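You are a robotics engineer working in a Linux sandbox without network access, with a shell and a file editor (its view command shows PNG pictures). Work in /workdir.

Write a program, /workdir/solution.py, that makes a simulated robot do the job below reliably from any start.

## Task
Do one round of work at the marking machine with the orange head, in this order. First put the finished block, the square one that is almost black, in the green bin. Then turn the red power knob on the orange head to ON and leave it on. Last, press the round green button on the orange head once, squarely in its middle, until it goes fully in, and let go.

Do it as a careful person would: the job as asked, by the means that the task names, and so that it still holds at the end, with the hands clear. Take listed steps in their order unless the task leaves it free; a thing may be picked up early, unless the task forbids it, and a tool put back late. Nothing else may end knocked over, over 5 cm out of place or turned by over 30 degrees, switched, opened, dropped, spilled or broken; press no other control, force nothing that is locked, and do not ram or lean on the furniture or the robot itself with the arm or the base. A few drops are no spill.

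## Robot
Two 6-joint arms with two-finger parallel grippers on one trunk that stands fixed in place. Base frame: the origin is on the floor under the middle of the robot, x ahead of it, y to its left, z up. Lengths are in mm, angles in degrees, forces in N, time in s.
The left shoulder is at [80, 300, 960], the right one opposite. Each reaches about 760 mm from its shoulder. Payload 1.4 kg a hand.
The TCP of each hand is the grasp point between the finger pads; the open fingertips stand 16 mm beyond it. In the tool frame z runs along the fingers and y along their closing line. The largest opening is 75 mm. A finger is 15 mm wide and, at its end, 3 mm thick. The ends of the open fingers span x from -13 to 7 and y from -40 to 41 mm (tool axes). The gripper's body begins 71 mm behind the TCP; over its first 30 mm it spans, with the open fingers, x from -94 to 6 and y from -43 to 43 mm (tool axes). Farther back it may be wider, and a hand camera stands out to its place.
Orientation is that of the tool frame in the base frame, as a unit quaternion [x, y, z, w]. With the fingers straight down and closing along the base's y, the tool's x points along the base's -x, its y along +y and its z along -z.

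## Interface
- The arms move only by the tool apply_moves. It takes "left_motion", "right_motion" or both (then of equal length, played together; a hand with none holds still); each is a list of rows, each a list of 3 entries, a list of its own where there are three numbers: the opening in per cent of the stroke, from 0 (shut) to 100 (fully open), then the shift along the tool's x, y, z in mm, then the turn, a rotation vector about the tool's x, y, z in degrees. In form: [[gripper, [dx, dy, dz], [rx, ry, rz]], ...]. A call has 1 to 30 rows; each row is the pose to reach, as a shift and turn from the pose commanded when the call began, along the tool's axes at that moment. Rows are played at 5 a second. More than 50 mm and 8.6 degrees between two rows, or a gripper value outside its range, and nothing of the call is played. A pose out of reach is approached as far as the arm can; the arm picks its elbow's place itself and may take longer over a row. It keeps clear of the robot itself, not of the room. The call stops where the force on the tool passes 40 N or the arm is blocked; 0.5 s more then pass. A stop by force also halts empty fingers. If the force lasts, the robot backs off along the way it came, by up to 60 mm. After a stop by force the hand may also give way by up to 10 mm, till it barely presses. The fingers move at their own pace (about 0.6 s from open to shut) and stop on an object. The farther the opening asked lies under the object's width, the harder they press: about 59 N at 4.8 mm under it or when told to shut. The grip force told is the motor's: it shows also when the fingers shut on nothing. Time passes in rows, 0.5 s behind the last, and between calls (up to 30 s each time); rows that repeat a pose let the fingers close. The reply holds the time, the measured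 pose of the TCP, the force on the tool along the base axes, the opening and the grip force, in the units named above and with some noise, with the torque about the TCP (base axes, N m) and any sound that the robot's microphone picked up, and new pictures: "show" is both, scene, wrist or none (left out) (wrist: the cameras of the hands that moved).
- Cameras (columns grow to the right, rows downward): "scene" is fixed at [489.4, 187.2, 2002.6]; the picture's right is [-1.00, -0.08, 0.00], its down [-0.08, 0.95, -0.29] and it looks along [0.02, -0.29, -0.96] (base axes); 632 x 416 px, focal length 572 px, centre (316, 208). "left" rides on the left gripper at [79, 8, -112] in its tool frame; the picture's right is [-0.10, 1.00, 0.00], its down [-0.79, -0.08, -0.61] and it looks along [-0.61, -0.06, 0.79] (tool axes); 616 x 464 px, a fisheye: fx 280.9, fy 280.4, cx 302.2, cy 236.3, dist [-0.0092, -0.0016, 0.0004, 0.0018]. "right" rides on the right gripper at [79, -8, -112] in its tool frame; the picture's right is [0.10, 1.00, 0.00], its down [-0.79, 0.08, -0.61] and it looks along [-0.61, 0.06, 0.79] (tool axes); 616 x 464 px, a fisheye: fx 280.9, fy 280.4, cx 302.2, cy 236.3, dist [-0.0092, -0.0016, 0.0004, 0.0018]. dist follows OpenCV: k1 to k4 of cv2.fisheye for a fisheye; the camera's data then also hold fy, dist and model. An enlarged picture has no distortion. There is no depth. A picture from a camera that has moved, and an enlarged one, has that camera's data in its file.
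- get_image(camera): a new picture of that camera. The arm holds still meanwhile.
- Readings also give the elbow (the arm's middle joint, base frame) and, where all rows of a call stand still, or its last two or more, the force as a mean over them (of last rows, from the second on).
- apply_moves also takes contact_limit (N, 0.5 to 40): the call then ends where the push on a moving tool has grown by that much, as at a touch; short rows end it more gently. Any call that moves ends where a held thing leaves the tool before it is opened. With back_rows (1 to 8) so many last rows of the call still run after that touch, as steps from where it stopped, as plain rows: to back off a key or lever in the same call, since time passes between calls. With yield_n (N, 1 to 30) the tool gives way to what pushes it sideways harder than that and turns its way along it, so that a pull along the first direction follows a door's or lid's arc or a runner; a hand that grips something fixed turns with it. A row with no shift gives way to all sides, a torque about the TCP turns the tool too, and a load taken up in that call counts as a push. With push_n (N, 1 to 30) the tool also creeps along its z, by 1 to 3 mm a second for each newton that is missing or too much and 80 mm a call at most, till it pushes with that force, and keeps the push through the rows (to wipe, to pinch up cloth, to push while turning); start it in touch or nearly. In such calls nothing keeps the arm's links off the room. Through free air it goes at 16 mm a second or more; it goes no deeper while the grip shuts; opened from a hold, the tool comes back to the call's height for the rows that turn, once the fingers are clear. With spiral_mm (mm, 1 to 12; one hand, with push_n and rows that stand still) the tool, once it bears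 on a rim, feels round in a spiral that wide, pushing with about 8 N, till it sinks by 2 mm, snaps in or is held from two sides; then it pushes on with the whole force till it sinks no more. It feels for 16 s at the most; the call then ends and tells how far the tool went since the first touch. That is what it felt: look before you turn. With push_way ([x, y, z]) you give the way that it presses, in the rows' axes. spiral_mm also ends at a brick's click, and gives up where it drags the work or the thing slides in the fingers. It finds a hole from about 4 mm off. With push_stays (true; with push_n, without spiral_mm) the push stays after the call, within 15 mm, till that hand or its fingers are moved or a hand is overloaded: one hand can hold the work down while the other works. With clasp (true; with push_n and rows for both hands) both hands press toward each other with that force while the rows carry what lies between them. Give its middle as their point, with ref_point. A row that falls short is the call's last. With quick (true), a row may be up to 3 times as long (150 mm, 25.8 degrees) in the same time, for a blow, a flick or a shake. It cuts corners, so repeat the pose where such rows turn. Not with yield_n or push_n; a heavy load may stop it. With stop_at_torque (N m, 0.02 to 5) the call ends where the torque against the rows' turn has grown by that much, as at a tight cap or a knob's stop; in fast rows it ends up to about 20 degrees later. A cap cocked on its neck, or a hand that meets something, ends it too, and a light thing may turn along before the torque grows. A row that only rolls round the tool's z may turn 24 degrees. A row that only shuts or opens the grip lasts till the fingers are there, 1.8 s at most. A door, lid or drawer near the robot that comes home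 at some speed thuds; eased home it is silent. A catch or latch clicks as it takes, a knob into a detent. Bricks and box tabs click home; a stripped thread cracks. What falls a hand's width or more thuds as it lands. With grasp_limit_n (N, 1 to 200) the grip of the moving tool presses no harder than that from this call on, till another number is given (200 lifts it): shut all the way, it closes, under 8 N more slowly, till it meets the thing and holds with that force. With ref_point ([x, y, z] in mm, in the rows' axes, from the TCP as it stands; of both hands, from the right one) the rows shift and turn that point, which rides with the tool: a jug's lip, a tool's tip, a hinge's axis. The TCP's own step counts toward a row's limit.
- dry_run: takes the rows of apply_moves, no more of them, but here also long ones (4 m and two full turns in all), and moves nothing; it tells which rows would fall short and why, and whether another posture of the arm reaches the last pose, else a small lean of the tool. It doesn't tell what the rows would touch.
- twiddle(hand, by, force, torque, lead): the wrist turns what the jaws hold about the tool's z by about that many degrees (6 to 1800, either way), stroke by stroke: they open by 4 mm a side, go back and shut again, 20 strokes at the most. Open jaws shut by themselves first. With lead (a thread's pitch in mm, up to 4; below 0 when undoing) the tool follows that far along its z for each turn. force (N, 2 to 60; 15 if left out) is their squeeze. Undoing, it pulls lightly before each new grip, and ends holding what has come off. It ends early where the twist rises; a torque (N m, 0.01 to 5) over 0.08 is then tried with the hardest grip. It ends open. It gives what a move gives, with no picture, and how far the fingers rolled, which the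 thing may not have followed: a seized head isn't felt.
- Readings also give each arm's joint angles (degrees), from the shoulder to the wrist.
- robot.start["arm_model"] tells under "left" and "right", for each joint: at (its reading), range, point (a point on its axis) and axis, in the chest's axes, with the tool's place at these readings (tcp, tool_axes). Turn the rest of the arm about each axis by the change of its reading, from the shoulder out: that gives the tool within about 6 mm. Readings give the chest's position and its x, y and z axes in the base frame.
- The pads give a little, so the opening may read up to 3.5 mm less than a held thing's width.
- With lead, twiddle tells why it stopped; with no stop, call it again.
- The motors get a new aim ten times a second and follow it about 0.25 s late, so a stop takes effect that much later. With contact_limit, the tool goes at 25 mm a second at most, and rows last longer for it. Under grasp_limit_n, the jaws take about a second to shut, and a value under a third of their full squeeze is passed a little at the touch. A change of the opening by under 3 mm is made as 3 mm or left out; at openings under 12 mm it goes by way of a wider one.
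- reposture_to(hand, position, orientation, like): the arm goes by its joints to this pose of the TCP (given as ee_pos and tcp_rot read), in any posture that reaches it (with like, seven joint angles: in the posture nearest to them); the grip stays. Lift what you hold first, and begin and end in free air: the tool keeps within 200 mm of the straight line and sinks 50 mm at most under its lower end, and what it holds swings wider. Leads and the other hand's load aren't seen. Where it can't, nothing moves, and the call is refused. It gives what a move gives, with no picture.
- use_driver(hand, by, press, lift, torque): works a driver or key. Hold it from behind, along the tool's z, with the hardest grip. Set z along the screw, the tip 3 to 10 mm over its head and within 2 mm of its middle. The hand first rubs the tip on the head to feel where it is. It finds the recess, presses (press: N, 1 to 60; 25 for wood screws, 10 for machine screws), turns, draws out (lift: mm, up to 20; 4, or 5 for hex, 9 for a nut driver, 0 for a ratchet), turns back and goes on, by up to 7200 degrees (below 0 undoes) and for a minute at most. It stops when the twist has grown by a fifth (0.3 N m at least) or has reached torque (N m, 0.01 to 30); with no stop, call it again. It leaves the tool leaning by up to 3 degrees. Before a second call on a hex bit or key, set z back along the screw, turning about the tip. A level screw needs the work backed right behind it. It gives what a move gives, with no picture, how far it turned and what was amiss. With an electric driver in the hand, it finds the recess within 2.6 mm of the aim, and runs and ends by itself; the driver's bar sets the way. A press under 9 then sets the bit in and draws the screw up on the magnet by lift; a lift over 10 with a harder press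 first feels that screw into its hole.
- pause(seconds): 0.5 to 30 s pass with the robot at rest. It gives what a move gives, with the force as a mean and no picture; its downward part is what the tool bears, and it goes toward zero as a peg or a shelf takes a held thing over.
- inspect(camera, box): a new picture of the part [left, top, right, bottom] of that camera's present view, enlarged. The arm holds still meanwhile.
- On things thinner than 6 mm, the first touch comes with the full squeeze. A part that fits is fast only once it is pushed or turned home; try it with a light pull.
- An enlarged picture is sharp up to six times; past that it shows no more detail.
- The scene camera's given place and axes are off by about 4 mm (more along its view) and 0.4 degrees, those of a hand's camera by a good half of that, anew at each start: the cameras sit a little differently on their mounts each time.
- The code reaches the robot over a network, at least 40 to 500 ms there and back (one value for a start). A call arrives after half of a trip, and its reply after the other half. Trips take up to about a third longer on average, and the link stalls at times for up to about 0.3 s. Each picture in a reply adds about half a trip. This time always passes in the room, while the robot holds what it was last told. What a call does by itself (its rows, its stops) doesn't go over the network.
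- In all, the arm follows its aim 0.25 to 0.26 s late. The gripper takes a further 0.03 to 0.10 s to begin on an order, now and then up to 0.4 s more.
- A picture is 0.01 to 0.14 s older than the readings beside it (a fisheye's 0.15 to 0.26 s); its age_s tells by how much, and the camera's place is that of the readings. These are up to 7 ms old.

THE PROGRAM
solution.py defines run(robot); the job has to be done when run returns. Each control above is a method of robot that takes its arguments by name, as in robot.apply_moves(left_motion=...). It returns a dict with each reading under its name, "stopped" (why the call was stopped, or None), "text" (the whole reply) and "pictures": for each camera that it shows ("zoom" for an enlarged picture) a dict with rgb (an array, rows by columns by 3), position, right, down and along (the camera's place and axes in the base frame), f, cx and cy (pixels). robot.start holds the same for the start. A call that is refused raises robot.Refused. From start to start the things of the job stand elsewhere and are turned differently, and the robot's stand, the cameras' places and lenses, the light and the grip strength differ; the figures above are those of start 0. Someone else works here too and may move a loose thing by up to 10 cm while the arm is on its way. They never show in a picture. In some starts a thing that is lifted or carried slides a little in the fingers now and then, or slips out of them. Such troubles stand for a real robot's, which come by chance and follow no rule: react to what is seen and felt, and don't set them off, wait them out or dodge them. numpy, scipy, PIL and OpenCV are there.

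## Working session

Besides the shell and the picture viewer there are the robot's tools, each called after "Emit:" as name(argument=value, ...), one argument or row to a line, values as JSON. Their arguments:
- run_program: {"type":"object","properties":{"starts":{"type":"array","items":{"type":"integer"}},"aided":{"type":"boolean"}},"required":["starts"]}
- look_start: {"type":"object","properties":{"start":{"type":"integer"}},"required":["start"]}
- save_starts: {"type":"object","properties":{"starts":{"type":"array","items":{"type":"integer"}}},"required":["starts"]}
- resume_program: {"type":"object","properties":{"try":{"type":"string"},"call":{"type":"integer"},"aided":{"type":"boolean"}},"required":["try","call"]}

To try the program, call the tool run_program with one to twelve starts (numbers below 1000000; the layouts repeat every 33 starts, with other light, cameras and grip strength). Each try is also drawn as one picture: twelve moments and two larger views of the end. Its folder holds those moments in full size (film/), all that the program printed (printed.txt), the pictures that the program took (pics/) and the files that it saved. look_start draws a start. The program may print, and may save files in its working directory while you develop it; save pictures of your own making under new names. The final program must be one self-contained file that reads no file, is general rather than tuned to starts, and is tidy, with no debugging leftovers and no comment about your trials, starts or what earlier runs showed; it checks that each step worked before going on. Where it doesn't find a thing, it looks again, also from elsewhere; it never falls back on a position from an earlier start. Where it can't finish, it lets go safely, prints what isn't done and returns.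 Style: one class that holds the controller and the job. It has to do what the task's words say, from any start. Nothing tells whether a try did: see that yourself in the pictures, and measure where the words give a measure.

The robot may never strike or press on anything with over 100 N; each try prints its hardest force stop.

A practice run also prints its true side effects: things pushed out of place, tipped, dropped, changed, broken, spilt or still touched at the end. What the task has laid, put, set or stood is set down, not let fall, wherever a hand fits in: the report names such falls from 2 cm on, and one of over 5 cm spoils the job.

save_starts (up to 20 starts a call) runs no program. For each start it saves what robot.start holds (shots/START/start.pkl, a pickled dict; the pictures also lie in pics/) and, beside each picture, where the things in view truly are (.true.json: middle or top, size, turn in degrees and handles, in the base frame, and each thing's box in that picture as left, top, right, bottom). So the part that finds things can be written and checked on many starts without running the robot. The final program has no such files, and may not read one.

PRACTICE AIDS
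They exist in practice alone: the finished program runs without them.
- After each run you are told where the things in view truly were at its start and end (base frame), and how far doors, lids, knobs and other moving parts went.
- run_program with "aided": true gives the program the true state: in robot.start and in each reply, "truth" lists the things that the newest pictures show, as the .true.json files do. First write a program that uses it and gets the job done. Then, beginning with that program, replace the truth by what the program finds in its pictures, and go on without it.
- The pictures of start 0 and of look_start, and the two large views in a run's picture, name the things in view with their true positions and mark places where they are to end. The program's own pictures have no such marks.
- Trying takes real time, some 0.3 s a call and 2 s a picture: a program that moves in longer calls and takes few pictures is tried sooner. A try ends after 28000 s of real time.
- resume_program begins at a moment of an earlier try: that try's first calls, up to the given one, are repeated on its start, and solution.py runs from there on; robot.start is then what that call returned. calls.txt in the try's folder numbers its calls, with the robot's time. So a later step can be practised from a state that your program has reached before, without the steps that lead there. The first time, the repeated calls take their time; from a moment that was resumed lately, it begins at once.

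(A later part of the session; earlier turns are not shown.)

Emit:
resume_program(
  try="013_start13",
  call=37,
  aided=true,
)

```text
start 13: the program ran to its end; ended at 51 s after 9 calls; force stops 0; side effects: sample hard is still touched; picture: runs/014_start13/film.png
truly, at the start (base frame, mm): hardened sample middle [554.0, -112.0, 862.0], turned -74.0 degrees; pass bin top [780.0, -170.0, 852.0], turned 90.0 degrees; dot-peen marker power switch middle [656.0, 150.0, 1090.0], turned to 0.0 degrees (shut 0.0, open 90.0); dot-peen marker mark button middle [662.0, 50.0, 1080.0], slid to -0.0 (shut 0.0, open 5.0); annealed sample middle [740.0, -310.0, 862.0], turned 90.0 degrees; dot-peen marker stylus carriage middle [710.0, 100.0, 969.0], slid to 0.0 (shut -16.0, open 16.0); aluminium block middle [730.0, 100.0, 892.0], turned 90.0 degrees; pass bin middle [780.0, -170.0, 895.0], turned 90.0 degrees; anvil wipe middle [780.0, 400.0, 853.0], its own corners [[839.0, 318.0, 851.0], [841.0, 324.0, 853.0], [838.0, 325.0, 854.0], [833.0, 322.0, 856.0]], 27% lying open
truly, at the end (base frame, mm): hardened sample middle [709.0, -181.0, 987.0], turned -91.0 degrees; pass bin top [780.0, -170.0, 852.0], turned 90.0 degrees; dot-peen marker power switch middle [656.0, 150.0, 1090.0], turned to 0.0 degrees (shut 0.0, open 90.0); dot-peen marker mark button middle [662.0, 50.0, 1080.0], slid to -0.0 (shut 0.0, open 5.0); pass bin middle [780.0, -170.0, 895.0], turned 90.0 degrees; annealed sample middle [740.0, -310.0, 862.0], turned 90.0 degrees; dot-peen marker stylus carriage middle [710.0, 100.0, 969.0], slid to 0.0 (shut -16.0, open 16.0); dot-peen marker pin middle [710.0, 100.0, 922.0], slid to 0.0 (shut 0.0, open 7.0); aluminium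 block middle [730.0, 100.0, 892.0], turned 90.0 degrees; hardness log sheet middle [1020.0, -360.0, 850.0], its own corners [[900.0, -270.0, 850.0], [900.0, -450.0, 850.0], [1140.0, -450.0, 850.0], [1140.0, -270.0, 850.0]], 100% lying open; anvil wipe middle [780.0, 400.0, 853.0], its own corners [[839.0, 318.0, 851.0], [841.0, 324.0, 853.0], [838.0, 325.0, 854.0], [833.0, 322.0, 856.0]], 27% lying open; hardness tester anvil middle [730.0, -600.0, 987.0], slid to 0.0 (shut 0.0, open 28.0)
truly, parts that move: dot-peen marker power switch turns from 0 (shut) to 90 (open) degrees: 0 at the start, 0 to 0 on the way, 0 at the end; dot-peen marker mark button slides from 0 (shut) to 5 (open) mm: -0 at the start, -0 to -0 on the way, -0 at the end; dot-peen marker stylus carriage slides from -16 (shut) to 16 (open) mm: 0 at the start, 0 to 0 on the way, 0 at the end; hardness tester anvil slides from 0 (shut) to 28 (open) mm: 0 at the start, 0 to 0 on the way, 0 at the end; hardness tester load lever turns from 0 (shut) to 70 (open) degrees: 0 at the start, 0 to 0 on the way, 0 at the end; dot-peen marker pin slides from 0 (shut) to 7 (open) mm: 0 at the start, 0 to 0 on the way, 0 at the end
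```

```bash
cd /workdir && cat src/c_job.py
```

```text
class MarkingRound:
    """The controller and the job. The right hand takes the block, the left works the machine.

    A step that can't be finished raises RuntimeError.
    """

    def __init__(self, robot):
        self.robot = robot
        self.readings = dict(robot.start)
        hands = ("left", "right")
        self.aim = {hand: self.read_pose(hand) for hand in hands}  # the pose last commanded
        self.error = {hand: np.zeros(6) for hand in hands}  # from the read pose to the true one
        self.opening = {hand: FULL_GAP for hand in hands}
        self.mount = {hand: inv(self.read_pose(hand)) @ camera_pose(robot.start["pictures"][hand])
                      for hand in hands}
        self.mount_checked = set()
        self.shoulder = {hand: np.array([*robot.start["arm_model"][hand]["point"][0][:2], 0.0])
                         + robot.start["chest position"] for hand in hands}
        self.machine = self.bin = self.block = None
        self.held = None  # the block's pose in the right tool's frame while it is held
        self.left_over_bin = False  # whether the block was over the bin when it last left the hand
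        self.blocked_headings = []

    # The arms

    def call(self, control, **arguments):
        reply = getattr(self.robot, control)(**arguments)
        self.readings.update(reply)
        return reply

    def read_pose(self, hand):
        turn = Rotation.from_quat(self.readings[f"{hand}_tcp_rot"]).as_rotvec(degrees=True)
        return pose_of(self.readings[f"{hand}_ee_pos"], turn)

    def pose(self, hand):
        return nudged(self.read_pose(hand), self.error[hand])

    def gap(self, hand):
        return self.readings[f"{hand}_finger_gap"]

    def stretch(self, hand, pose):
        """The distance from the shoulder to the wrist when the hand is at a true pose."""
        pose = nudged(pose, -self.error[hand])
        wrist = apply(pose, WRIST_IN_TOOL) - self.shoulder[hand]
        out = np.array([*wrist[:2], 0.0]) / norm(wrist[:2])
        link = out * (pose[:3, 2] @ out) + (0, 0, pose[2, 2])
        return norm(wrist - WRIST_LINK * link / norm(link) - SHOULDER_OFFSET * out)

    def stretched(self, hand, pose, stretch=None, out=None):
        """The pose shifted level, along out or from the shoulder, until the arm has that stretch;
        with none given, until the arm reaches it."""
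        if out is None:
            out = (pose[:3, 3] - self.shoulder[hand]) * (1, 1, 0)
        stretch = stretch or min(self.stretch(hand, pose), LONGEST_STRETCH)
        for _ in range(5):
            pose = shifted(pose, out / norm(out) * (stretch - self.stretch(hand, pose)))
        return pose

    def play(self, hand, aims, **options):
        """Sends the aims as rows. Returns whether all of them ran."""
        back, lead = inv(self.aim[hand]), change_between(self.read_pose(hand), self.aim[hand])
        rows = [[100 * self.opening[hand] / FULL_GAP, (back @ aim)[:3, 3].tolist(), turn_of(back @ aim).tolist()]
                for aim in aims]
        reply = self.call("apply_moves", **{f"{hand}_motion": rows}, **options)
        if reply["stopped"]:
            self.aim[hand] = self.read_pose(hand)
        elif "out of reach" in reply["text"]:
            self.aim[hand] = nudged(self.read_pose(hand), lead)
        else:
            self.aim[hand] = aims[-1]
            return True
        return False

    def move(self, hand, target, stretch=None):
        """Goes straight toward a true pose, aiming past it by as much as the arm now hangs behind.

        A nearly straight arm dips whenever its stretch is shortened, so that can be kept fixed.
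        """
        error = self.error[hand]
        start = nudged(self.aim[hand], error)
        end = self.stretched(hand, nudged(start, change_between(self.pose(hand), target)), stretch)
        change = change_between(start, end)
        step = 15 if norm(change[:3]) < 150 else 30
        count = min(int(max(norm(change[:3]) / step, norm(change[3:]) / 6)) + 1, 29)
        aims = [nudged(self.stretched(hand, nudged(start, change * (k + 1) / count)), -error) for k in range(count)]
        return self.play(hand, aims + aims[-1:])

    def is_at(self, hand, target, tolerance):
        miss = change_between(self.pose(hand), target)
        return norm(miss[:3]) < tolerance and norm(miss[3:]) < max(tolerance / 2, 1.5)

    def settle(self, hand, target, tolerance, tries=10, stretch=None):
        """Moves again and again, since friction leaves the arm short, but doesn't lean on what
        blocks it. Returns whether it got about there."""
        target, in_vain = self.stretched(hand, target), 0.0
        for _ in range(tries):
            before = self.pose(hand)[:3, 3]
            if self.is_at(hand, target, tolerance) or in_vain > 25 or not self.move(hand, target, stretch):
                break
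            stuck = norm(self.pose(hand)[:3, 3] - before) < 2
            in_vain = in_vain + norm(target[:3, 3] - before) if stuck else 0.0
        return self.is_at(hand, target, tolerance + 2)

    def travel(self, hand, target):
        if not self.settle(hand, target, 18.0, tries=4):
            raise RuntimeError(f"the {hand} arm was held up on its way")

    def go_to_lookout(self, hand, number=0):
        """Takes the hand to a place before the bench from where its camera overlooks it."""
        x, y, z, tilt, heading = LOOKOUTS[number]
        side = 1 if hand == "left" else -1
        if self.pose(hand)[2, 3] < BENCH_HEIGHT + BIN_RIM:
            self.travel(hand, before_grip(self.pose(hand), 100))
        self.travel(hand, tool_pose((x, side * y, z), tilt, side * heading))

    def set_opening(self, hand, opening):
        opening = float(np.clip(opening, 0, FULL_GAP))
        if opening != self.opening[hand]:
            self.opening[hand] = opening
            self.play(hand, [self.aim[hand]] * 3)

    def hand_shape(self, hand, gap):
        """The fingers and the body, then the camera's stick and the camera, in the tool's frame."""
        x, y, z = self.mount[hand][:3, 3]
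        camera = [box((-10, x), (y - 6, y + 6), (z - 14, z - 3)),
                  box((x - 8, x + 22), (y - 13, y + 13), (z - 24, z + 6))]
        return fingers(round(gap)) + HAND_BODY + camera

    # Looking

    def picture(self, camera, around=None):
        """A new picture with the camera's true pose, enlarged around some points if they are given."""
        view = dict(self.robot.start["pictures"][camera])
        if camera == "scene":
            known = {"pose": camera_pose(view), "lean": 0.0}
        else:
            known = {"pose": self.pose(camera) @ self.mount[camera], "lean": 2.0}
        if around is None:
            return {**self.call("get_image", camera=camera)["pictures"][camera], **known}
        size = np.array(view["rgb"].shape[1::-1])
        pixels = pixels_of({**view, **known}, around).clip(0, size)
        half = np.clip(np.ptp(pixels, axis=0).max() / 2 + 45, 120 if camera == "scene" else 50, 175)
        middle = ((pixels.min(axis=0) + pixels.max(axis=0)) / 2).clip(half, size - half)
        part = [int(edge) for edge in (*(middle - half), *(middle + half))]
        return {**self.call("inspect", camera=camera, box=part)["pictures"]["zoom"], **known}

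    def in_the_way(self, camera):
        """The robot's own parts that may hide something from a camera, in the base frame."""
        shape = []
        for hand in ("left", "right"):
            own = self.hand_shape(hand, self.gap(hand))
            shape += placed(self.pose(hand), own[:-2] if camera == hand else own)
        if self.held is not None:
            shape += placed(self.pose("right") @ self.held, BLOCK)
        return shape

    def look_for(self, find, hand):
        """Looks with the scene camera, then from further places with it and the hand's camera."""
        found = find("scene")
        for number in range(len(LOOKOUTS)):
            if found is None:
                self.go_to_lookout(hand, number)
                found = find("scene")
            if found is None:
                found = find(hand)
        return found

    def search(self, what, find, hand):
        found = self.look_for(find, hand)
        if found is None:
            raise RuntimeError(f"{what} isn't in sight")
        return found

    def find_machine(self, camera):
        picture = self.picture(camera)
        orange = (colour_map(picture, "orange") > 0.55).astype(np.uint8)
        patch = largest_patch(cv2.morphologyEx(orange, cv2.MORPH_OPEN, np.ones((5, 5))))
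        if len(patch) < 300:
            return None
        head, height = corners_of(HEAD), BENCH_HEIGHT + KNOB_ABOVE_BENCH
        if camera == "scene":
            middle, sides = rectangle_guesses(picture, patch, height + 40)
        else:
            middle, sides = standing_guess(picture, patch, *np.ptp(head, axis=0)[[2, 0]]), []
        facing = heading_of(middle)
        headings = [facing - 15, facing + 15] + [h for h in sides if abs(wrapped(h - facing)) < 45]
        guesses = [pose_of((*middle, height), (0, 0, h)) @ pose_of(-head.mean(axis=0) * (1, 1, 0)) for h in headings]
        pose, share = fit_standing(picture, {"orange": HEAD}, guesses, (40, 10, 15), 70, self.in_the_way(camera))
        return pose if share > 0.45 else None

    def find_bin(self, camera):
        picture = self.picture(camera)
        patch = largest_patch(colour_map(picture, "green") > 0.24)
        if len(patch) < 300:
            return None
        middle, headings = rectangle_guesses(picture, patch, BENCH_HEIGHT + 55)
        if camera == "scene":
            picture = self.picture(camera, on_level(picture, patch, BENCH_HEIGHT))
        guesses = [pose_of((*middle, BENCH_HEIGHT), (0, 0, h)) for h in headings]
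        hidden = self.in_the_way(camera) + placed(self.machine, HEAD)
        pose, share = fit_standing(picture, {"green": BIN}, guesses, (30, 10, 10), 40, hidden)
        return pose if share > 0.5 else None

    def find_block(self, camera):
        """The darkest square block on the bench near the bin, if it is almost black."""
        if camera != "scene":
            self.sight_bin()
        picture = self.picture(camera)
        hidden = self.in_the_way(camera) + placed(self.bin, BIN) + placed(self.machine, HEAD)
        spots = dark_spots(picture, self.bin[2, 3] + BLOCK_HEIGHT / 2, self.bin[:2, 3] * (0.8, 1), 380)
        best, darkest = None, 0.43
        for spot in spots[~is_hidden(picture, spots, hidden) & (spots[:, 0] > 400)][:4]:
            close = self.picture(camera, apply(pose_of(spot), corners_of(BLOCK)))
            pose, share = fit_block(close, spot, 5, 15, hidden)
            dark = darkness(close, pose) if share > 0.5 else np.inf
            if dark < darkest:
                best, darkest = pose, dark
                if share > 0.65 and dark < 0.35:
                    break
        return best

    def sees_block_in_bin(self):
        """Whether something dark of the block's size covers the bin's green floor."""
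        floor = apply(self.bin, list(product(np.arange(-126, 100, 3), np.arange(-78, 79, 3), [BIN_FLOOR + 15])))
        picture = self.picture("scene", floor)
        hidden = self.in_the_way("scene") + placed(self.bin, BIN_WALLS) + placed(self.machine, HEAD)
        pixels = pixels_of(picture, floor[~is_hidden(picture, floor, hidden)])
        green = sample(colour_map(picture, "green"), pixels)
        black = (green < 0.14) & (sample(picture["rgb"].max(axis=2), pixels) < 90)
        return 0.25 < black.sum() * 3 ** 2 / BLOCK_WIDTH ** 2 < 2.0

    def check_mount(self, hand):
        """Finds where the camera truly sits on the hand, from the open fingertips in its picture."""
        if hand in self.mount_checked or self.gap(hand) < 30:
            return
        mount, shape = self.mount[hand], fingers(round(self.gap(hand)))
        picture = self.picture(hand, apply(self.pose(hand), corners_of(shape[:2])))
        change, share = fit_outline(picture, {"dark": shape[:2]}, lambda change: inv(nudged(mount, change)),
                                    (3, 3, 3, 0, 0, 0), picture["f"] / 25, placed(inv(mount), shape[2:]))
        if share > 0.65 and norm(change) < 10:
            self.mount[hand] = nudged(mount, change)
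            self.mount_checked.add(hand)

    def sight(self, hand, picture, parts, pose, share_needed=0.55):
        """Fits the hand's true pose to a thing of known pose in its camera's picture. Returns how
        well it fits, or 0 if the thing isn't there."""
        guess, mount = picture["pose"] @ inv(self.mount[hand]), self.mount[hand]
        hidden = placed(inv(self.pose(hand) @ mount), self.in_the_way(hand))
        fits = []
        for slack in (0.03, 0.2):
            fits.append(fit_outline(picture, parts, lambda change: inv(nudged(guess, change) @ mount) @ pose,
                                    (15, 15, 15, 3, 3, 3), slack * picture["f"], hidden))
            if fits[-1][1] > 0.75:
                break
        change, share = max(fits, key=lambda fit: fit[1])
        error = change_between(self.read_pose(hand), nudged(guess, change))
        if share < share_needed or norm(error[:3]) > 45 or norm(error[3:]) > 12:
            return 0.0
        self.error[hand] = error
        return share

    def sight_block(self):
        picture = self.picture("right", apply(self.block, corners_of(BLOCK)))
        return self.sight("right", picture, {"dark": BLOCK}, self.block, 0.5)

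    def sight_held_block(self, picture):
        """Finds where the block now sits between the fingers."""
        view, held = inv(self.mount["right"]), self.held
        hand = placed(view, self.hand_shape("right", self.gap("right"))[:-2])
        change, share = fit_outline(picture, {"dark": BLOCK}, lambda change: view @ nudged(held, change),
                                    (8, 2, 8, 2, 10, 2), picture["f"] / 8, hand)
        if share > 0.55:
            self.held = nudged(held, change)

    def sight_bin(self, share_needed=0.55):
        """Checks the right hand against the bin, whose two ends look alike from above."""
        picture = self.picture("right")
        if self.is_holding():
            self.sight_held_block(picture)
        share = self.sight("right", picture, {"green": BIN}, self.bin, share_needed)
        turned = self.bin @ pose_of(turn=(0, 0, 180))
        if share < 0.7 and self.sight("right", picture, {"green": BIN}, turned, max(share + 0.15, 0.65)):
            self.bin = turned
            return True
        return share > 0

    def bin_has_moved(self):
        """Looks at the bin again from above, and takes its new place if it has one."""
        seen = self.find_bin("scene")
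        if seen is None or norm((seen - self.bin)[:2, 3]) < 6:
            return False
        self.bin = seen
        return True

    def sight_panel(self):
        """Checks the left hand against the machine's panel. Returns the picture, or None."""
        picture = self.picture("left", apply(self.machine, list(product([0], (-150, 50), (-90, 60)))))
        if not self.sight("left", picture, PANEL, self.machine, 0.3):
            return None
        return {**picture, "pose": self.pose("left") @ self.mount["left"]}

    # The block

    def plan_grip(self):
        """The pose and opening that keep the fingers clearest of the block and what stands by it."""
        obstacles = placed(self.bin, BIN_WALLS) + placed(self.machine, MACHINE_BULK)
        corners = apply(self.block, corners_of(BLOCK))
        place = (*self.block[:2, 3], corners[:, 2].max() - 5.5)
        outward = heading_of(place - self.shoulder["right"])
        grips = []
        for heading, opening in product(heading_of(self.block[:3, 0]) + np.arange(0, 360, 90), (FULL_GAP, 66, 60, 56)):
            askew = abs(wrapped(heading - outward))
            if askew > 80:
                continue
            frame, shape = pose_of(place, (0, 0, heading)), self.hand_shape("right", opening)
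            spare = (opening - np.ptp(apply(inv(frame), corners)[:, 1])) / 2
            points, camera = edge_points(shape), corners_of(shape[-1:])
            setbacks = sum(abs(wrapped(heading - blocked)) < 30 for blocked in self.blocked_headings)
            for tilt, ahead, aside in product((30, 35, 40, 45, 50), (4, -2, -8, -14), (-spare / 3, 0, spare / 3)):
                pose = frame @ tool_pose((ahead, aside, 0), tilt)
                stretch = self.stretch("right", pose)
                room = min(clearance(apply(pose, points), obstacles), 1.5 * (spare - abs(aside)), 12,
                           apply(pose, camera)[:, 2].min() - corners[:, 2].min() - 8)
                awkward = (askew / 25 + abs(tilt - 35) / 5 + abs(ahead + 2) / 6 + abs(aside) / 3
                           + max(0.0, stretch - 485) / 8 + 4 * setbacks - opening / 100)
                if room > -1 and stretch < LONGEST_STRETCH - 5:
                    grips.append(SimpleNamespace(score=room - awkward, pose=pose, opening=opening, heading=heading))
        if not grips:
            raise RuntimeError("the hand can't get at the block")
        return max(grips, key=lambda grip: grip.score)

    def reach_for_block(self):
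        """Brings the fingers round the block, looking on the way. False if the block isn't where
        it was or the fingers meet something."""
        self.travel("right", before_grip(self.plan_grip().pose, 100))
        self.check_mount("right")
        if self.sight_bin():
            picture = self.picture("right", apply(self.block, 1.5 * corners_of(BLOCK)))
            middle = (*self.block[:2, 3], self.bin[2, 3] + BLOCK_HEIGHT / 2)
            block, share = fit_block(picture, middle, 10, 35, self.in_the_way("right"))
            if share < 0.55:
                return False
            self.block = block
        elif self.bin_has_moved():
            return False
        grip = self.plan_grip()
        self.set_opening("right", grip.opening)
        for distance, tolerance in ((80, 8.0), (48, 4.0), (27, 3.0), (0, 2.5)):
            stage = before_grip(grip.pose, distance)
            if not (self.settle("right", stage, tolerance) or self.is_at("right", stage, 7.0)):
                self.blocked_headings.append(grip.heading)
                return False
            if not self.sight_block():
                return False
        return self.settle("right", grip.pose, 3.0)

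    def pick_block(self):
        """Grips the block and lifts it clear of the bench. Returns whether it is in the hand."""
        if self.reach_for_block():
            self.set_opening("right", 0)
            grip = self.pose("right")
            self.held = inv(grip) @ self.block
            self.held[1, 3] = 0.0
            if self.is_holding():
                self.settle("right", shifted(grip, (0, 0, 35)), 15.0)
        return self.is_holding()

    def is_holding(self):
        if self.held is not None and not BLOCK_HEIGHT - 6 < self.gap("right") < BLOCK_WIDTH + 4:
            self.part_with_block()
        return self.held is not None

    def part_with_block(self):
        self.left_over_bin = self.is_over_bin(self.pose("right"))
        self.held = None

    def is_over_bin(self, pose):
        """Whether the held block would be within the bin's walls with the hand at that pose."""
        return (abs(apply(inv(self.bin) @ pose @ self.held, corners_of(BLOCK))[:, :2]) < (134, 88)).all()

    def height_over_floor(self, pose):
        """How far the held block would be over the bin's floor with the hand at that pose."""
        return apply(pose @ self.held, corners_of(BLOCK))[:, 2].min() - self.bin[2, 3] - BIN_FLOOR

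    def plan_way_in(self):
        """The way from over the rim down into the bin, at one tilt and one stretch of the arm and
        clear of the walls, that brings the block lowest."""
        outward = heading_of(self.bin[:3, 3] - self.shoulder["right"])
        frame = self.bin @ pose_of(turn=(0, 0, 90 * round((outward - heading_of(self.bin[:3, 0])) / 90)))
        forward, walls = frame[:3, 0], placed(self.bin, BIN_WALLS)
        points = edge_points(self.hand_shape("right", self.gap("right") + 8) + placed(self.held, BLOCK))
        side = 10 * np.sign(apply(inv(frame), self.shoulder["right"])[1])
        ways = []
        for stretch, tilt in product(LONGEST_STRETCH - np.array([0, 30, 60]), range(36, 74, 2)):
            pose, poses, least_room = frame @ tool_pose((-60, side, 0), tilt), [], 15.0
            for height in (BIN_RIM + 30, *np.arange(BIN_RIM, -1, -3)):
                pose = shifted(pose, (0, 0, height - self.height_over_floor(pose)))
                pose = self.stretched("right", pose, stretch - 1, forward)
                room = clearance(apply(pose, points), walls)
                if room < 4.5:
                    break
                poses.append(pose)
                least_room = min(least_room, room)
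            if poses and self.is_over_bin(poses[-1]):
                ways.append(SimpleNamespace(top=poses[0], steps=poses[:0:-9][::-1], end=poses[-1], stretch=stretch,
                                            forward=forward, cost=(poses[-1] @ self.held)[2, 3] - least_room / 2))
        if not ways:
            raise RuntimeError("the hand can't get into the bin")
        return min(ways, key=lambda way: way.cost)

    def carry(self, target, tolerance, stretch=None):
        """Takes the block to a pose of the hand. Returns whether it is still held."""
        if self.is_holding():
            self.settle("right", target, tolerance, tries=4, stretch=stretch)
        return self.is_holding()

    def carry_to_bin(self):
        """Carries the block to just over the bin's rim, looking from before the bin and from there.
        Returns the way in, or None if the block is lost."""
        way, here = self.plan_way_in(), self.pose("right")
        self.carry(shifted(here, (0, 0, way.top[2, 3] + 5 - here[2, 3])), 15.0)
        for distance in (100, 100, 140, 70, 170):
            if not self.carry(shifted(way.top, (0, 0, 5) - distance * way.forward), 10.0):
                return None
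            arrived = self.sight_bin()
            if not arrived:
                self.bin_has_moved()
            elif self.is_holding():
                way = self.plan_way_in()
                arrived = self.carry(way.top, 8.0, way.stretch) and (self.sight_bin(0.65) or not self.bin_has_moved())
            if not self.is_holding():
                return None
            way = self.plan_way_in()
            if arrived:
                return way
        raise RuntimeError("the bin can't be made out from the hand")

    def set_down(self, way):
        """Lowers the block along the way, lets go if it got down, and takes the hand out of the bin."""
        for pose in (way.top, *way.steps):
            self.settle("right", pose, 5.0, tries=3, stretch=way.stretch)
            if not (self.is_holding() and self.is_at("right", pose, 15.0)):
                break
        else:
            self.settle("right", shifted(way.end, (0, 0, -3)), 3.0, tries=2, stretch=way.stretch)
        if self.is_holding() and self.is_over_bin(self.pose("right")):
            if self.height_over_floor(self.pose("right")) < self.height_over_floor(way.end) + 12:
                self.part_with_block()
                self.set_opening("right", self.gap("right") + 10)
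        self.settle("right", shifted(way.top, (0, 0, 10)), 15.0, stretch=way.stretch)

    def put_block_in_bin(self):
        self.machine = self.search("the machine", self.find_machine, "left")
        self.go_to_lookout("right")
        self.check_mount("right")
        for attempt in range(8):
            self.bin = self.search("the bin", self.find_bin, "right")
            if attempt and self.sees_block_in_bin():
                return
            block = self.look_for(self.find_block, "right")
            if block is None and self.left_over_bin:
                return  # It went into the bin, isn't on the bench, and is hidden by a wall.
            if block is None:
                raise RuntimeError("the block isn't in sight")
            self.block, self.left_over_bin = block, False
            self.pick_block()
            for _ in range(3):
                if self.is_holding() and (way := self.carry_to_bin()):
                    self.set_down(way)
            if self.is_holding():
                break
            self.go_to_lookout("right")
            self.set_opening("right", FULL_GAP)
        raise RuntimeError("the block could not be got into the bin")

    # The machine

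    def at_panel(self, point, roll=0.0):
        """The left hand square to the panel, with the fingers' end at a point of the machine."""
        return self.machine @ tool_pose(point, 90) @ pose_of(turn=(0, 0, roll)) @ pose_of(-FINGER_END)

    def back_off_panel(self):
        self.settle("left", shifted(self.pose("left"), -55 * self.machine[:3, 0]), 15.0)

    def read_knob(self):
        """The knob's angle, looked at from a little way off."""
        for point in ((-95, -20, 35), (-130, 10, 60), (-150, -50, 0)):
            self.travel("left", self.at_panel(point))
            self.check_mount("left")
            picture = self.sight_panel()
            angle = None if picture is None else knob_angle(picture, self.machine)
            if angle is not None:
                return angle
        raise RuntimeError("the knob's setting can't be seen")

    def reach_for_knob(self, angle):
        """Brings the fingers round the bar, which stands at that angle, looking on the way."""
        for distance, tolerance in ((25, 4.0), (8, 2.5)):
            self.settle("left", self.at_panel((KNOB_TOP - distance, 0, 0), angle), tolerance)
            if self.sight_panel() is None:
                return False
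        return self.settle("left", self.at_panel((KNOB_TOP + 17, 0, 0), angle), 2.0)

    def turn_knob(self, angle):
        """Grips the bar, turns it from that angle to ON and lets go."""
        self.set_opening("left", 46)
        if self.reach_for_knob(angle):
            self.set_opening("left", 0)
            if abs(self.gap("left") - KNOB_BAR_WIDTH) < 5:
                turn = KNOB_ON + 4 - angle
                rolls = [*np.linspace(0, turn, int(turn / 6) + 2), turn]
                self.play("left", [self.aim["left"] @ pose_of(turn=(0, 0, roll)) for roll in rolls])
            self.set_opening("left", 46)
        self.back_off_panel()

    def switch_on(self):
        self.go_to_lookout("left")
        self.check_mount("left")
        for _ in range(5):
            angle = self.read_knob()
            if angle > KNOB_ON - 10:
                return
            self.turn_knob(angle)
        raise RuntimeError("the knob doesn't stay at ON")

    def line_up_with_button(self, tolerance):
        """Brings the fingers' end up to the button's middle, looking on the way. Every step goes
        forward, so that the joints' friction won't turn the push aside. Returns whether it got there."""
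        self.travel("left", self.at_panel(BUTTON_FACE - (80, 0, 0)))
        for distance in (60, 45, 32, 22, 15, 9, 4):
            if distance in (45, 22, 9) and self.sight_panel() is None:
                return False
            target = self.at_panel(BUTTON_FACE - (distance, 0, 0))
            self.move("left", target)
        return self.is_at("left", target, tolerance)

    def press_button(self):
        """Pushes in rising stages without letting up, until one stage after the button has clicked."""
        self.set_opening("left", 0)
        if not any(self.line_up_with_button(tolerance) for tolerance in (2.5, 3.0, 3.5, 4.0, 4.5)):
            raise RuntimeError("the fingers can't be lined up with the button")
        clicked = False
        for force in (12, 18, 24, 30):
            self.play("left", [self.aim["left"]] * 10, push_n=force, push_stays=True)
            if clicked:
                break
            clicked = "click" in self.readings["text"]
        self.sight_panel()
        depth = apply(inv(self.machine) @ self.pose("left"), FINGER_END)[0] - BUTTON_FACE[0]
        self.back_off_panel()
        if not clicked and depth < BUTTON_STROKE - 2:
            raise RuntimeError("the button didn't go fully in")
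        if self.read_knob() < KNOB_ON - 15:
            raise RuntimeError("the knob is no longer at ON")
        self.go_to_lookout("left")

    # The round

    def let_go(self):
        """Puts a held block back where it lay and takes the hands clear."""
        if self.is_holding():
            rest, height = self.block @ inv(self.held), self.bin[2, 3] + BIN_RIM + 60
            for pose in (self.pose("right"), rest):
                self.settle("right", shifted(pose, (0, 0, height - pose[2, 3])), 15.0)
            self.settle("right", rest, 3.0)
        for hand in ("left", "right"):
            self.set_opening(hand, max(self.opening[hand], self.gap(hand) + 15))
            if self.pose(hand)[0, 3] > LOOKOUTS[0][0] + 50:
                self.settle(hand, self.pose(hand) @ pose_of((0, 0, -80)), 15.0)

    def run(self):
        steps = [("put the block in the bin", self.put_block_in_bin),
                 ("turn the power knob to ON", self.switch_on),
                 ("press the button", self.press_button)]
        for done, (name, step) in enumerate(steps):
            try:
                step()
            except (RuntimeError, self.robot.Refused) as reason:
                print(f"Not done: {'; '.join(name for name, _ in steps[done:])} ({reason}).")
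                with suppress(self.robot.Refused):
                    self.let_go()
                return
            print(f"Done: {name}.")


def run(robot):
    MarkingRound(robot).run()
```

```bash
cd /workdir && cat src/a_geom.py && cat build.sh && cat src/z_debug.py && cat dev/lib.py
```

```text
"""One round at the marking machine: block into the bin, power knob to ON, press the button.

The scene camera tells roughly where things are. The arm's readings are off by several degrees,
so close to each thing its outline is fitted in the hand camera's picture, which tells where the
hand truly is. Lengths are in mm and angles in degrees; a pose is a 4 x 4 matrix.
"""
from contextlib import suppress
from functools import lru_cache
from itertools import product
from types import SimpleNamespace

import cv2
import numpy as np
from numpy.linalg import inv, norm
from scipy.ndimage import map_coordinates
from scipy.optimize import least_squares
from scipy.spatial import ConvexHull
from scipy.spatial.transform import Rotation


# Poses

def pose_of(position=(0, 0, 0), turn=(0, 0, 0)):
    pose = np.eye(4)
    pose[:3, :3] = Rotation.from_rotvec(turn, degrees=True).as_matrix()
    pose[:3, 3] = position
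    return pose


def turn_of(pose):
    return Rotation.from_matrix(pose[:3, :3]).as_rotvec(degrees=True)


def heading_of(vector):
    return np.degrees(np.arctan2(vector[1], vector[0]))


def wrapped(angle):
    return (angle + 180) % 360 - 180


def apply(pose, points):
    return np.asarray(points, float) @ pose[:3, :3].T + pose[:3, 3]


def nudged(pose, change):
    """The pose shifted by change[:3] and turned about its own origin by change[3:], in base axes."""
    result = pose_of(pose[:3, 3] + change[:3], change[3:])
    result[:3, :3] = result[:3, :3] @ pose[:3, :3]
    return result


def change_between(start, end):
    return np.concatenate([end[:3, 3] - start[:3, 3], turn_of(end @ inv(start))])


def shifted(pose, shift):
    return pose_of(shift) @ pose


def tool_pose(position, tilt, heading=0.0):
    """Fingers closing level, leaning by tilt from straight down toward the heading."""
    return pose_of(position, (0, 0, heading)) @ pose_of(turn=(0, 180 - tilt, 0))


def before_grip(grip, distance):
    """A pose on the way to a grip, which comes in halfway between straight down and along the fingers."""
    return shifted(grip, 0.5 * distance * (np.array([0, 0, 1]) - grip[:3, 2]))


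# Shapes: each is a list of convex solids

def solid(corners):
    corners = np.array(corners, float)
    hull = ConvexHull(corners)
    edges = [(*np.delete(hull.simplices[face], k), face, other)
             for face, others in enumerate(hull.neighbors) for k, other in enumerate(others)
             if face < other and hull.equations[face, :3] @ hull.equations[other, :3] < 0.9999]
    return SimpleNamespace(corners=corners, planes=hull.equations, edges=np.array(edges))


def box(xs, ys, zs):
    return solid(list(product(xs, ys, zs)))


def rounded_box(xs, ys, zs, radius):
    ways = np.array([way for way in product((0, 1), repeat=3) if any(way)], float)
    inset = radius * (1 - ways / norm(ways, axis=1, keepdims=True))
    return solid(np.vstack([corner + inset * inward for corner, inward
                            in zip(product(xs, ys, zs), product((1, -1), repeat=3))]))


def prism(profile, ys):
    return solid([(x, y, z) for x, z in profile for y in ys])


def disc(xs, y, z, radius):
    angles = np.linspace(0, 2 * np.pi, 24, endpoint=False)
    return solid([(x, y + radius * np.cos(a), z + radius * np.sin(a)) for x in xs for a in angles])


def placed(pose, shape):
    back = inv(pose)
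    return [SimpleNamespace(corners=apply(pose, s.corners), planes=s.planes @ back, edges=s.edges)
            for s in shape]


def corners_of(shape):
    return np.vstack([s.corners for s in shape])


def edge_points(shape, spacing=5.0):
    return np.vstack([np.linspace(a, b, int(norm(b - a) / spacing) + 2)
                      for s in shape for a, b in s.corners[s.edges[:, :2]]])


def clearance(points, shape):
    """A lower bound of the points' distance from the shape; below zero inside it."""
    return min((points @ s.planes[:, :3].T + s.planes[:, 3]).max(axis=1).min() for s in shape)


BENCH_HEIGHT = 850.0  # nominal: the fits start from it

# The block, about its middle.
BLOCK_WIDTH, BLOCK_HEIGHT = 50.0, 25.0
BLOCK = [box((-25, 25), (-25, 25), (-12.5, 12.5))]

# The bin, about the middle of its foot; x points to its low front.
BIN_FLOOR, BIN_RIM = 2.5, 90.0
BIN_SIDE = [(-135, 0), (-135, 90), (79, 90), (135, 47), (116, 0)]
BIN_SIDES = [prism(BIN_SIDE, (-90.5, -87)), prism(BIN_SIDE, (87, 90.5)),
             box((-135, 79), (-93, -81), (86, 90)), box((-135, 79), (81, 93), (86, 90))]
BIN = BIN_SIDES + [prism([(-135, 0), (-135, 90), (135, 47), (116, 0)], (-90.5, 90.5))]
BIN_WALLS = BIN_SIDES + [box((-135, -132), (-90, 90), (0, 90)),
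                         prism([(113, 0), (116, 0), (135, 47), (132, 47)], (-90, 90))]

# The machine, about the foot of the knob; x points into the head.
KNOB_ABOVE_BENCH = 240.0
KNOB_TOP, KNOB_BAR_WIDTH, KNOB_DOT_RADIUS, KNOB_ON = -33.5, 10.5, 13.5, 90.0
BUTTON_FACE, BUTTON_STROKE = np.array([-14.0, -100.0, -10.0]), 5.0
HEAD = [rounded_box((0, 220), (-150, 50), (-90, 60), 13.5)]
MACHINE_BULK = [box((0, 220), (-150, 50), (-90, 60)), box((-110, 300), (-210, 110), (-240, -210))]
PANEL = {"orange": HEAD,
         "yellow": [box((-0.6, 0), (-45.2, 45.2), (-45.2, 45.2))],
         "green": [disc((BUTTON_FACE[0], -4), *BUTTON_FACE[1:], 12)]}

# The hand, about the TCP, and the arm.
FULL_GAP = 75.0
FINGER_END = np.array([-0.4, 0.0, 16.0])
FINGER_SECTIONS = [(16, -6.6, 5.6, 2.9), (-12, -28, 6, 7.4), (-50, -62, 6, 23), (-68, -94, 6, 30)]
HAND_BODY = [box((-94, 6), (-43, 43), (-88, -66)), box((-90, -10), (-34, 34), (-205, -88))]
WRIST_IN_TOOL, WRIST_LINK, SHOULDER_OFFSET = np.array([-44.3, 0.0, -166.0]), 74.0, 20.0
LONGEST_STRETCH = 512.5
# Places for the left hand, as x, y, z, tilt and heading; those of the right one are their mirror.
LOOKOUTS = [(390, 330, 1040, 20, 0), (400, 480, 1060, 25, -30), (460, 200, 1080, 35, 0)]


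@lru_cache(maxsize=None)
def fingers(gap):
    """Both fingertips, then the rest of both fingers; a section is z, x from, x to, thickness."""
    return [solid([(x, side * (gap / 2 + y), z) for z, x0, x1, thickness in sections
                   for x in (x0, x1) for y in (0, thickness)])
            for sections in (FINGER_SECTIONS[:2], FINGER_SECTIONS[1:]) for side in (-1, 1)]


#!/bin/bash
cd /workdir; cat src/a_geom.py src/b_vision.py src/c_job.py > src/main.py
if [ "$1" = clean ]; then cp src/main.py solution.py; else cat src/main.py src/z_debug.py $1 > solution.py; fi
python3 -m py_compile solution.py


import pickle as _pickle, sys as _sys
_LOG = []; _OUT = []
np.set_printoptions(suppress=True, precision=1, linewidth=200)
def _p(*a): _OUT.append(' '.join(str(x) for x in a))
def _who():
    f = _sys._getframe(2); names = []
    while f and len(names) < 3:
        if f.f_code.co_name not in ('<genexpr>', '<lambda>', '_call', '_fit', '_move', '_play', 'play', 'move', 'call', 'settle', '_way', '_sight'): names.append(f.f_code.co_name)
        f = f.f_back
    return '<'.join(names)
_c0 = MarkingRound.call
def _call(self, control, **a):
    r = _c0(self, control, **a)
    _LOG.append(dict(kind='call', control=control, args=a, reply=r, who=_who(), err={h: e.copy() for h, e in self.error.items()}, mount={h: e.copy() for h, e in self.mount.items()},
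                     things=(self.machine, self.bin, self.block, self.held), readings={k: v for k, v in self.readings.items() if k not in ('pictures', 'truth', 'arm_model')}))
    if r.get('stopped'): _p('   STOP', r['stopped'])
    for line in r['text'].split('\n'):
        if not line.startswith(('t:', 'left_', 'right_', 'chest', 'taken', 'left joints allow', 'right joints allow')) and 'times; it has' not in line: _p('   TEXT', line)
    return r
MarkingRound.call = _call
def _n(): return sum(1 for e in _LOG if e['kind'] == 'call')
_m0 = MarkingRound.move
def _move(self, hand, target, *a, **k):
    r = _m0(self, hand, target, *a, **k)
    _p(f"#{_n()} t{self.readings['t']} {_who()} {hand[0]} to", target[:3, 3], 'miss', change_between(target, self.pose(hand)), 'lead', change_between(self.read_pose(hand), self.aim[hand])[:3], 'F', np.array(self.readings[hand + '_force']).round(), 'g', self.gap(hand))
    return r
MarkingRound.move = _move
_f0 = fit_outline
def fit_outline(picture, parts, pose_at, spread, slack, hidden=()):
    c, s = _f0(picture, parts, pose_at, spread, slack, hidden)
    _LOG.append(dict(kind='fit', n=_n(), who=_who(), parts=list(parts), share=s, pts=[outline(picture, sh, pose_at(c), hidden)[1] for sh in parts.values()], change=c))
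    _p(f"   fit #{_n()} {_who()} {list(parts)[0]} {s:.2f}", c)
    return c, s
_s0 = MarkingRound.sight
def _sight(self, hand, *a, **k):
    r = _s0(self, hand, *a, **k); _p('   sight', f'{r:.2f}', 'error', self.error[hand], 'at', self.pose(hand)[:3, 3]); return r
MarkingRound.sight = _sight
def _show(owner, name, fmt):
    f = getattr(owner, name) if owner else globals()[name]
    def g(*a, **k):
        r = f(*a, **k); _p('   ' + name, None if r is None else fmt(r)); return r
    setattr(owner, name, g) if owner else globals().__setitem__(name, g)
_thing = lambda T: f"{T[:3, 3]} h{heading_of(T[:3, 0]):.1f}"
_tool = lambda T: f"{T[:3, 3]} tilt {np.degrees(np.arccos(-T[2, 2])):.0f} h{heading_of(T[:3, 2]):.0f}"
for _name in ('find_machine', 'find_bin', 'find_block'): _show(MarkingRound, _name, _thing)
_show(MarkingRound, 'plan_grip', lambda g: _tool(g.pose) + f" open {g.opening} score {g.score:.1f}")
_show(MarkingRound, 'sees_block_in_bin', str)
_w0 = MarkingRound.plan_way_in
def _way(self):
    import time; t = time.process_time(); w = _w0(self); B = w.end @ self.held
    _p('   plan_way_in', _tool(w.end), 'S %.0f lowest %.0f centre fall %.0f room %.0f' % (w.stretch, self.height_over_floor(w.end), B[2, 3] - self.bin[2, 3] - 15, 2 * (B[2, 3] - w.cost)), 'held', self.held[:3, 3], '%.1fs' % (time.process_time() - t)); return w
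MarkingRound.plan_way_in = _way
_pw0 = MarkingRound.part_with_block
def _pw(self):
    _p('   PART at', (self.pose('right') @ self.held)[:3, 3], 'lowest %.0f' % self.height_over_floor(self.pose('right')), 'gap', self.gap('right')); _pw0(self)
MarkingRound.part_with_block = _pw
_show(None, 'fit_block', lambda r: _thing(r[0]) + ' %.2f' % r[1])
for _name in ('knob_angle', 'darkness'): _show(None, _name, lambda v: f"{v:.2f}")
def run(robot):
    try:
        MarkingRound(robot).run()
    finally:
        _pickle.dump(dict(start=robot.start, log=_LOG), open('log.pkl', 'wb')); open('trace.txt', 'w').write('\n'.join(_OUT) + '\n')
import sys,pickle,json,time; sys.path.insert(0,'dev')
exec(open('src/a_geom.py').read()+open('src/b_vision.py').read()+open('src/c_job.py').read())
np.set_printoptions(suppress=True,precision=1,linewidth=200)
def load(run):
    D=pickle.load(open(f'runs/{run}/log.pkl','rb')); return D['start'],[e for e in D['log'] if e['kind']=='call'],D['log']
def state(run,n):
    """a MarkingRound as it was after call n"""
    start,C,_=load(run); m=MarkingRound(SimpleNamespace(start=start)); e=C[n-1]
    m.readings.update(e['readings']); m.error={h:v.copy() for h,v in e['err'].items()}; m.mount=dict(e['mount']); m.machine,m.bin,m.block,m.held=e['things']
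    return m,e
```

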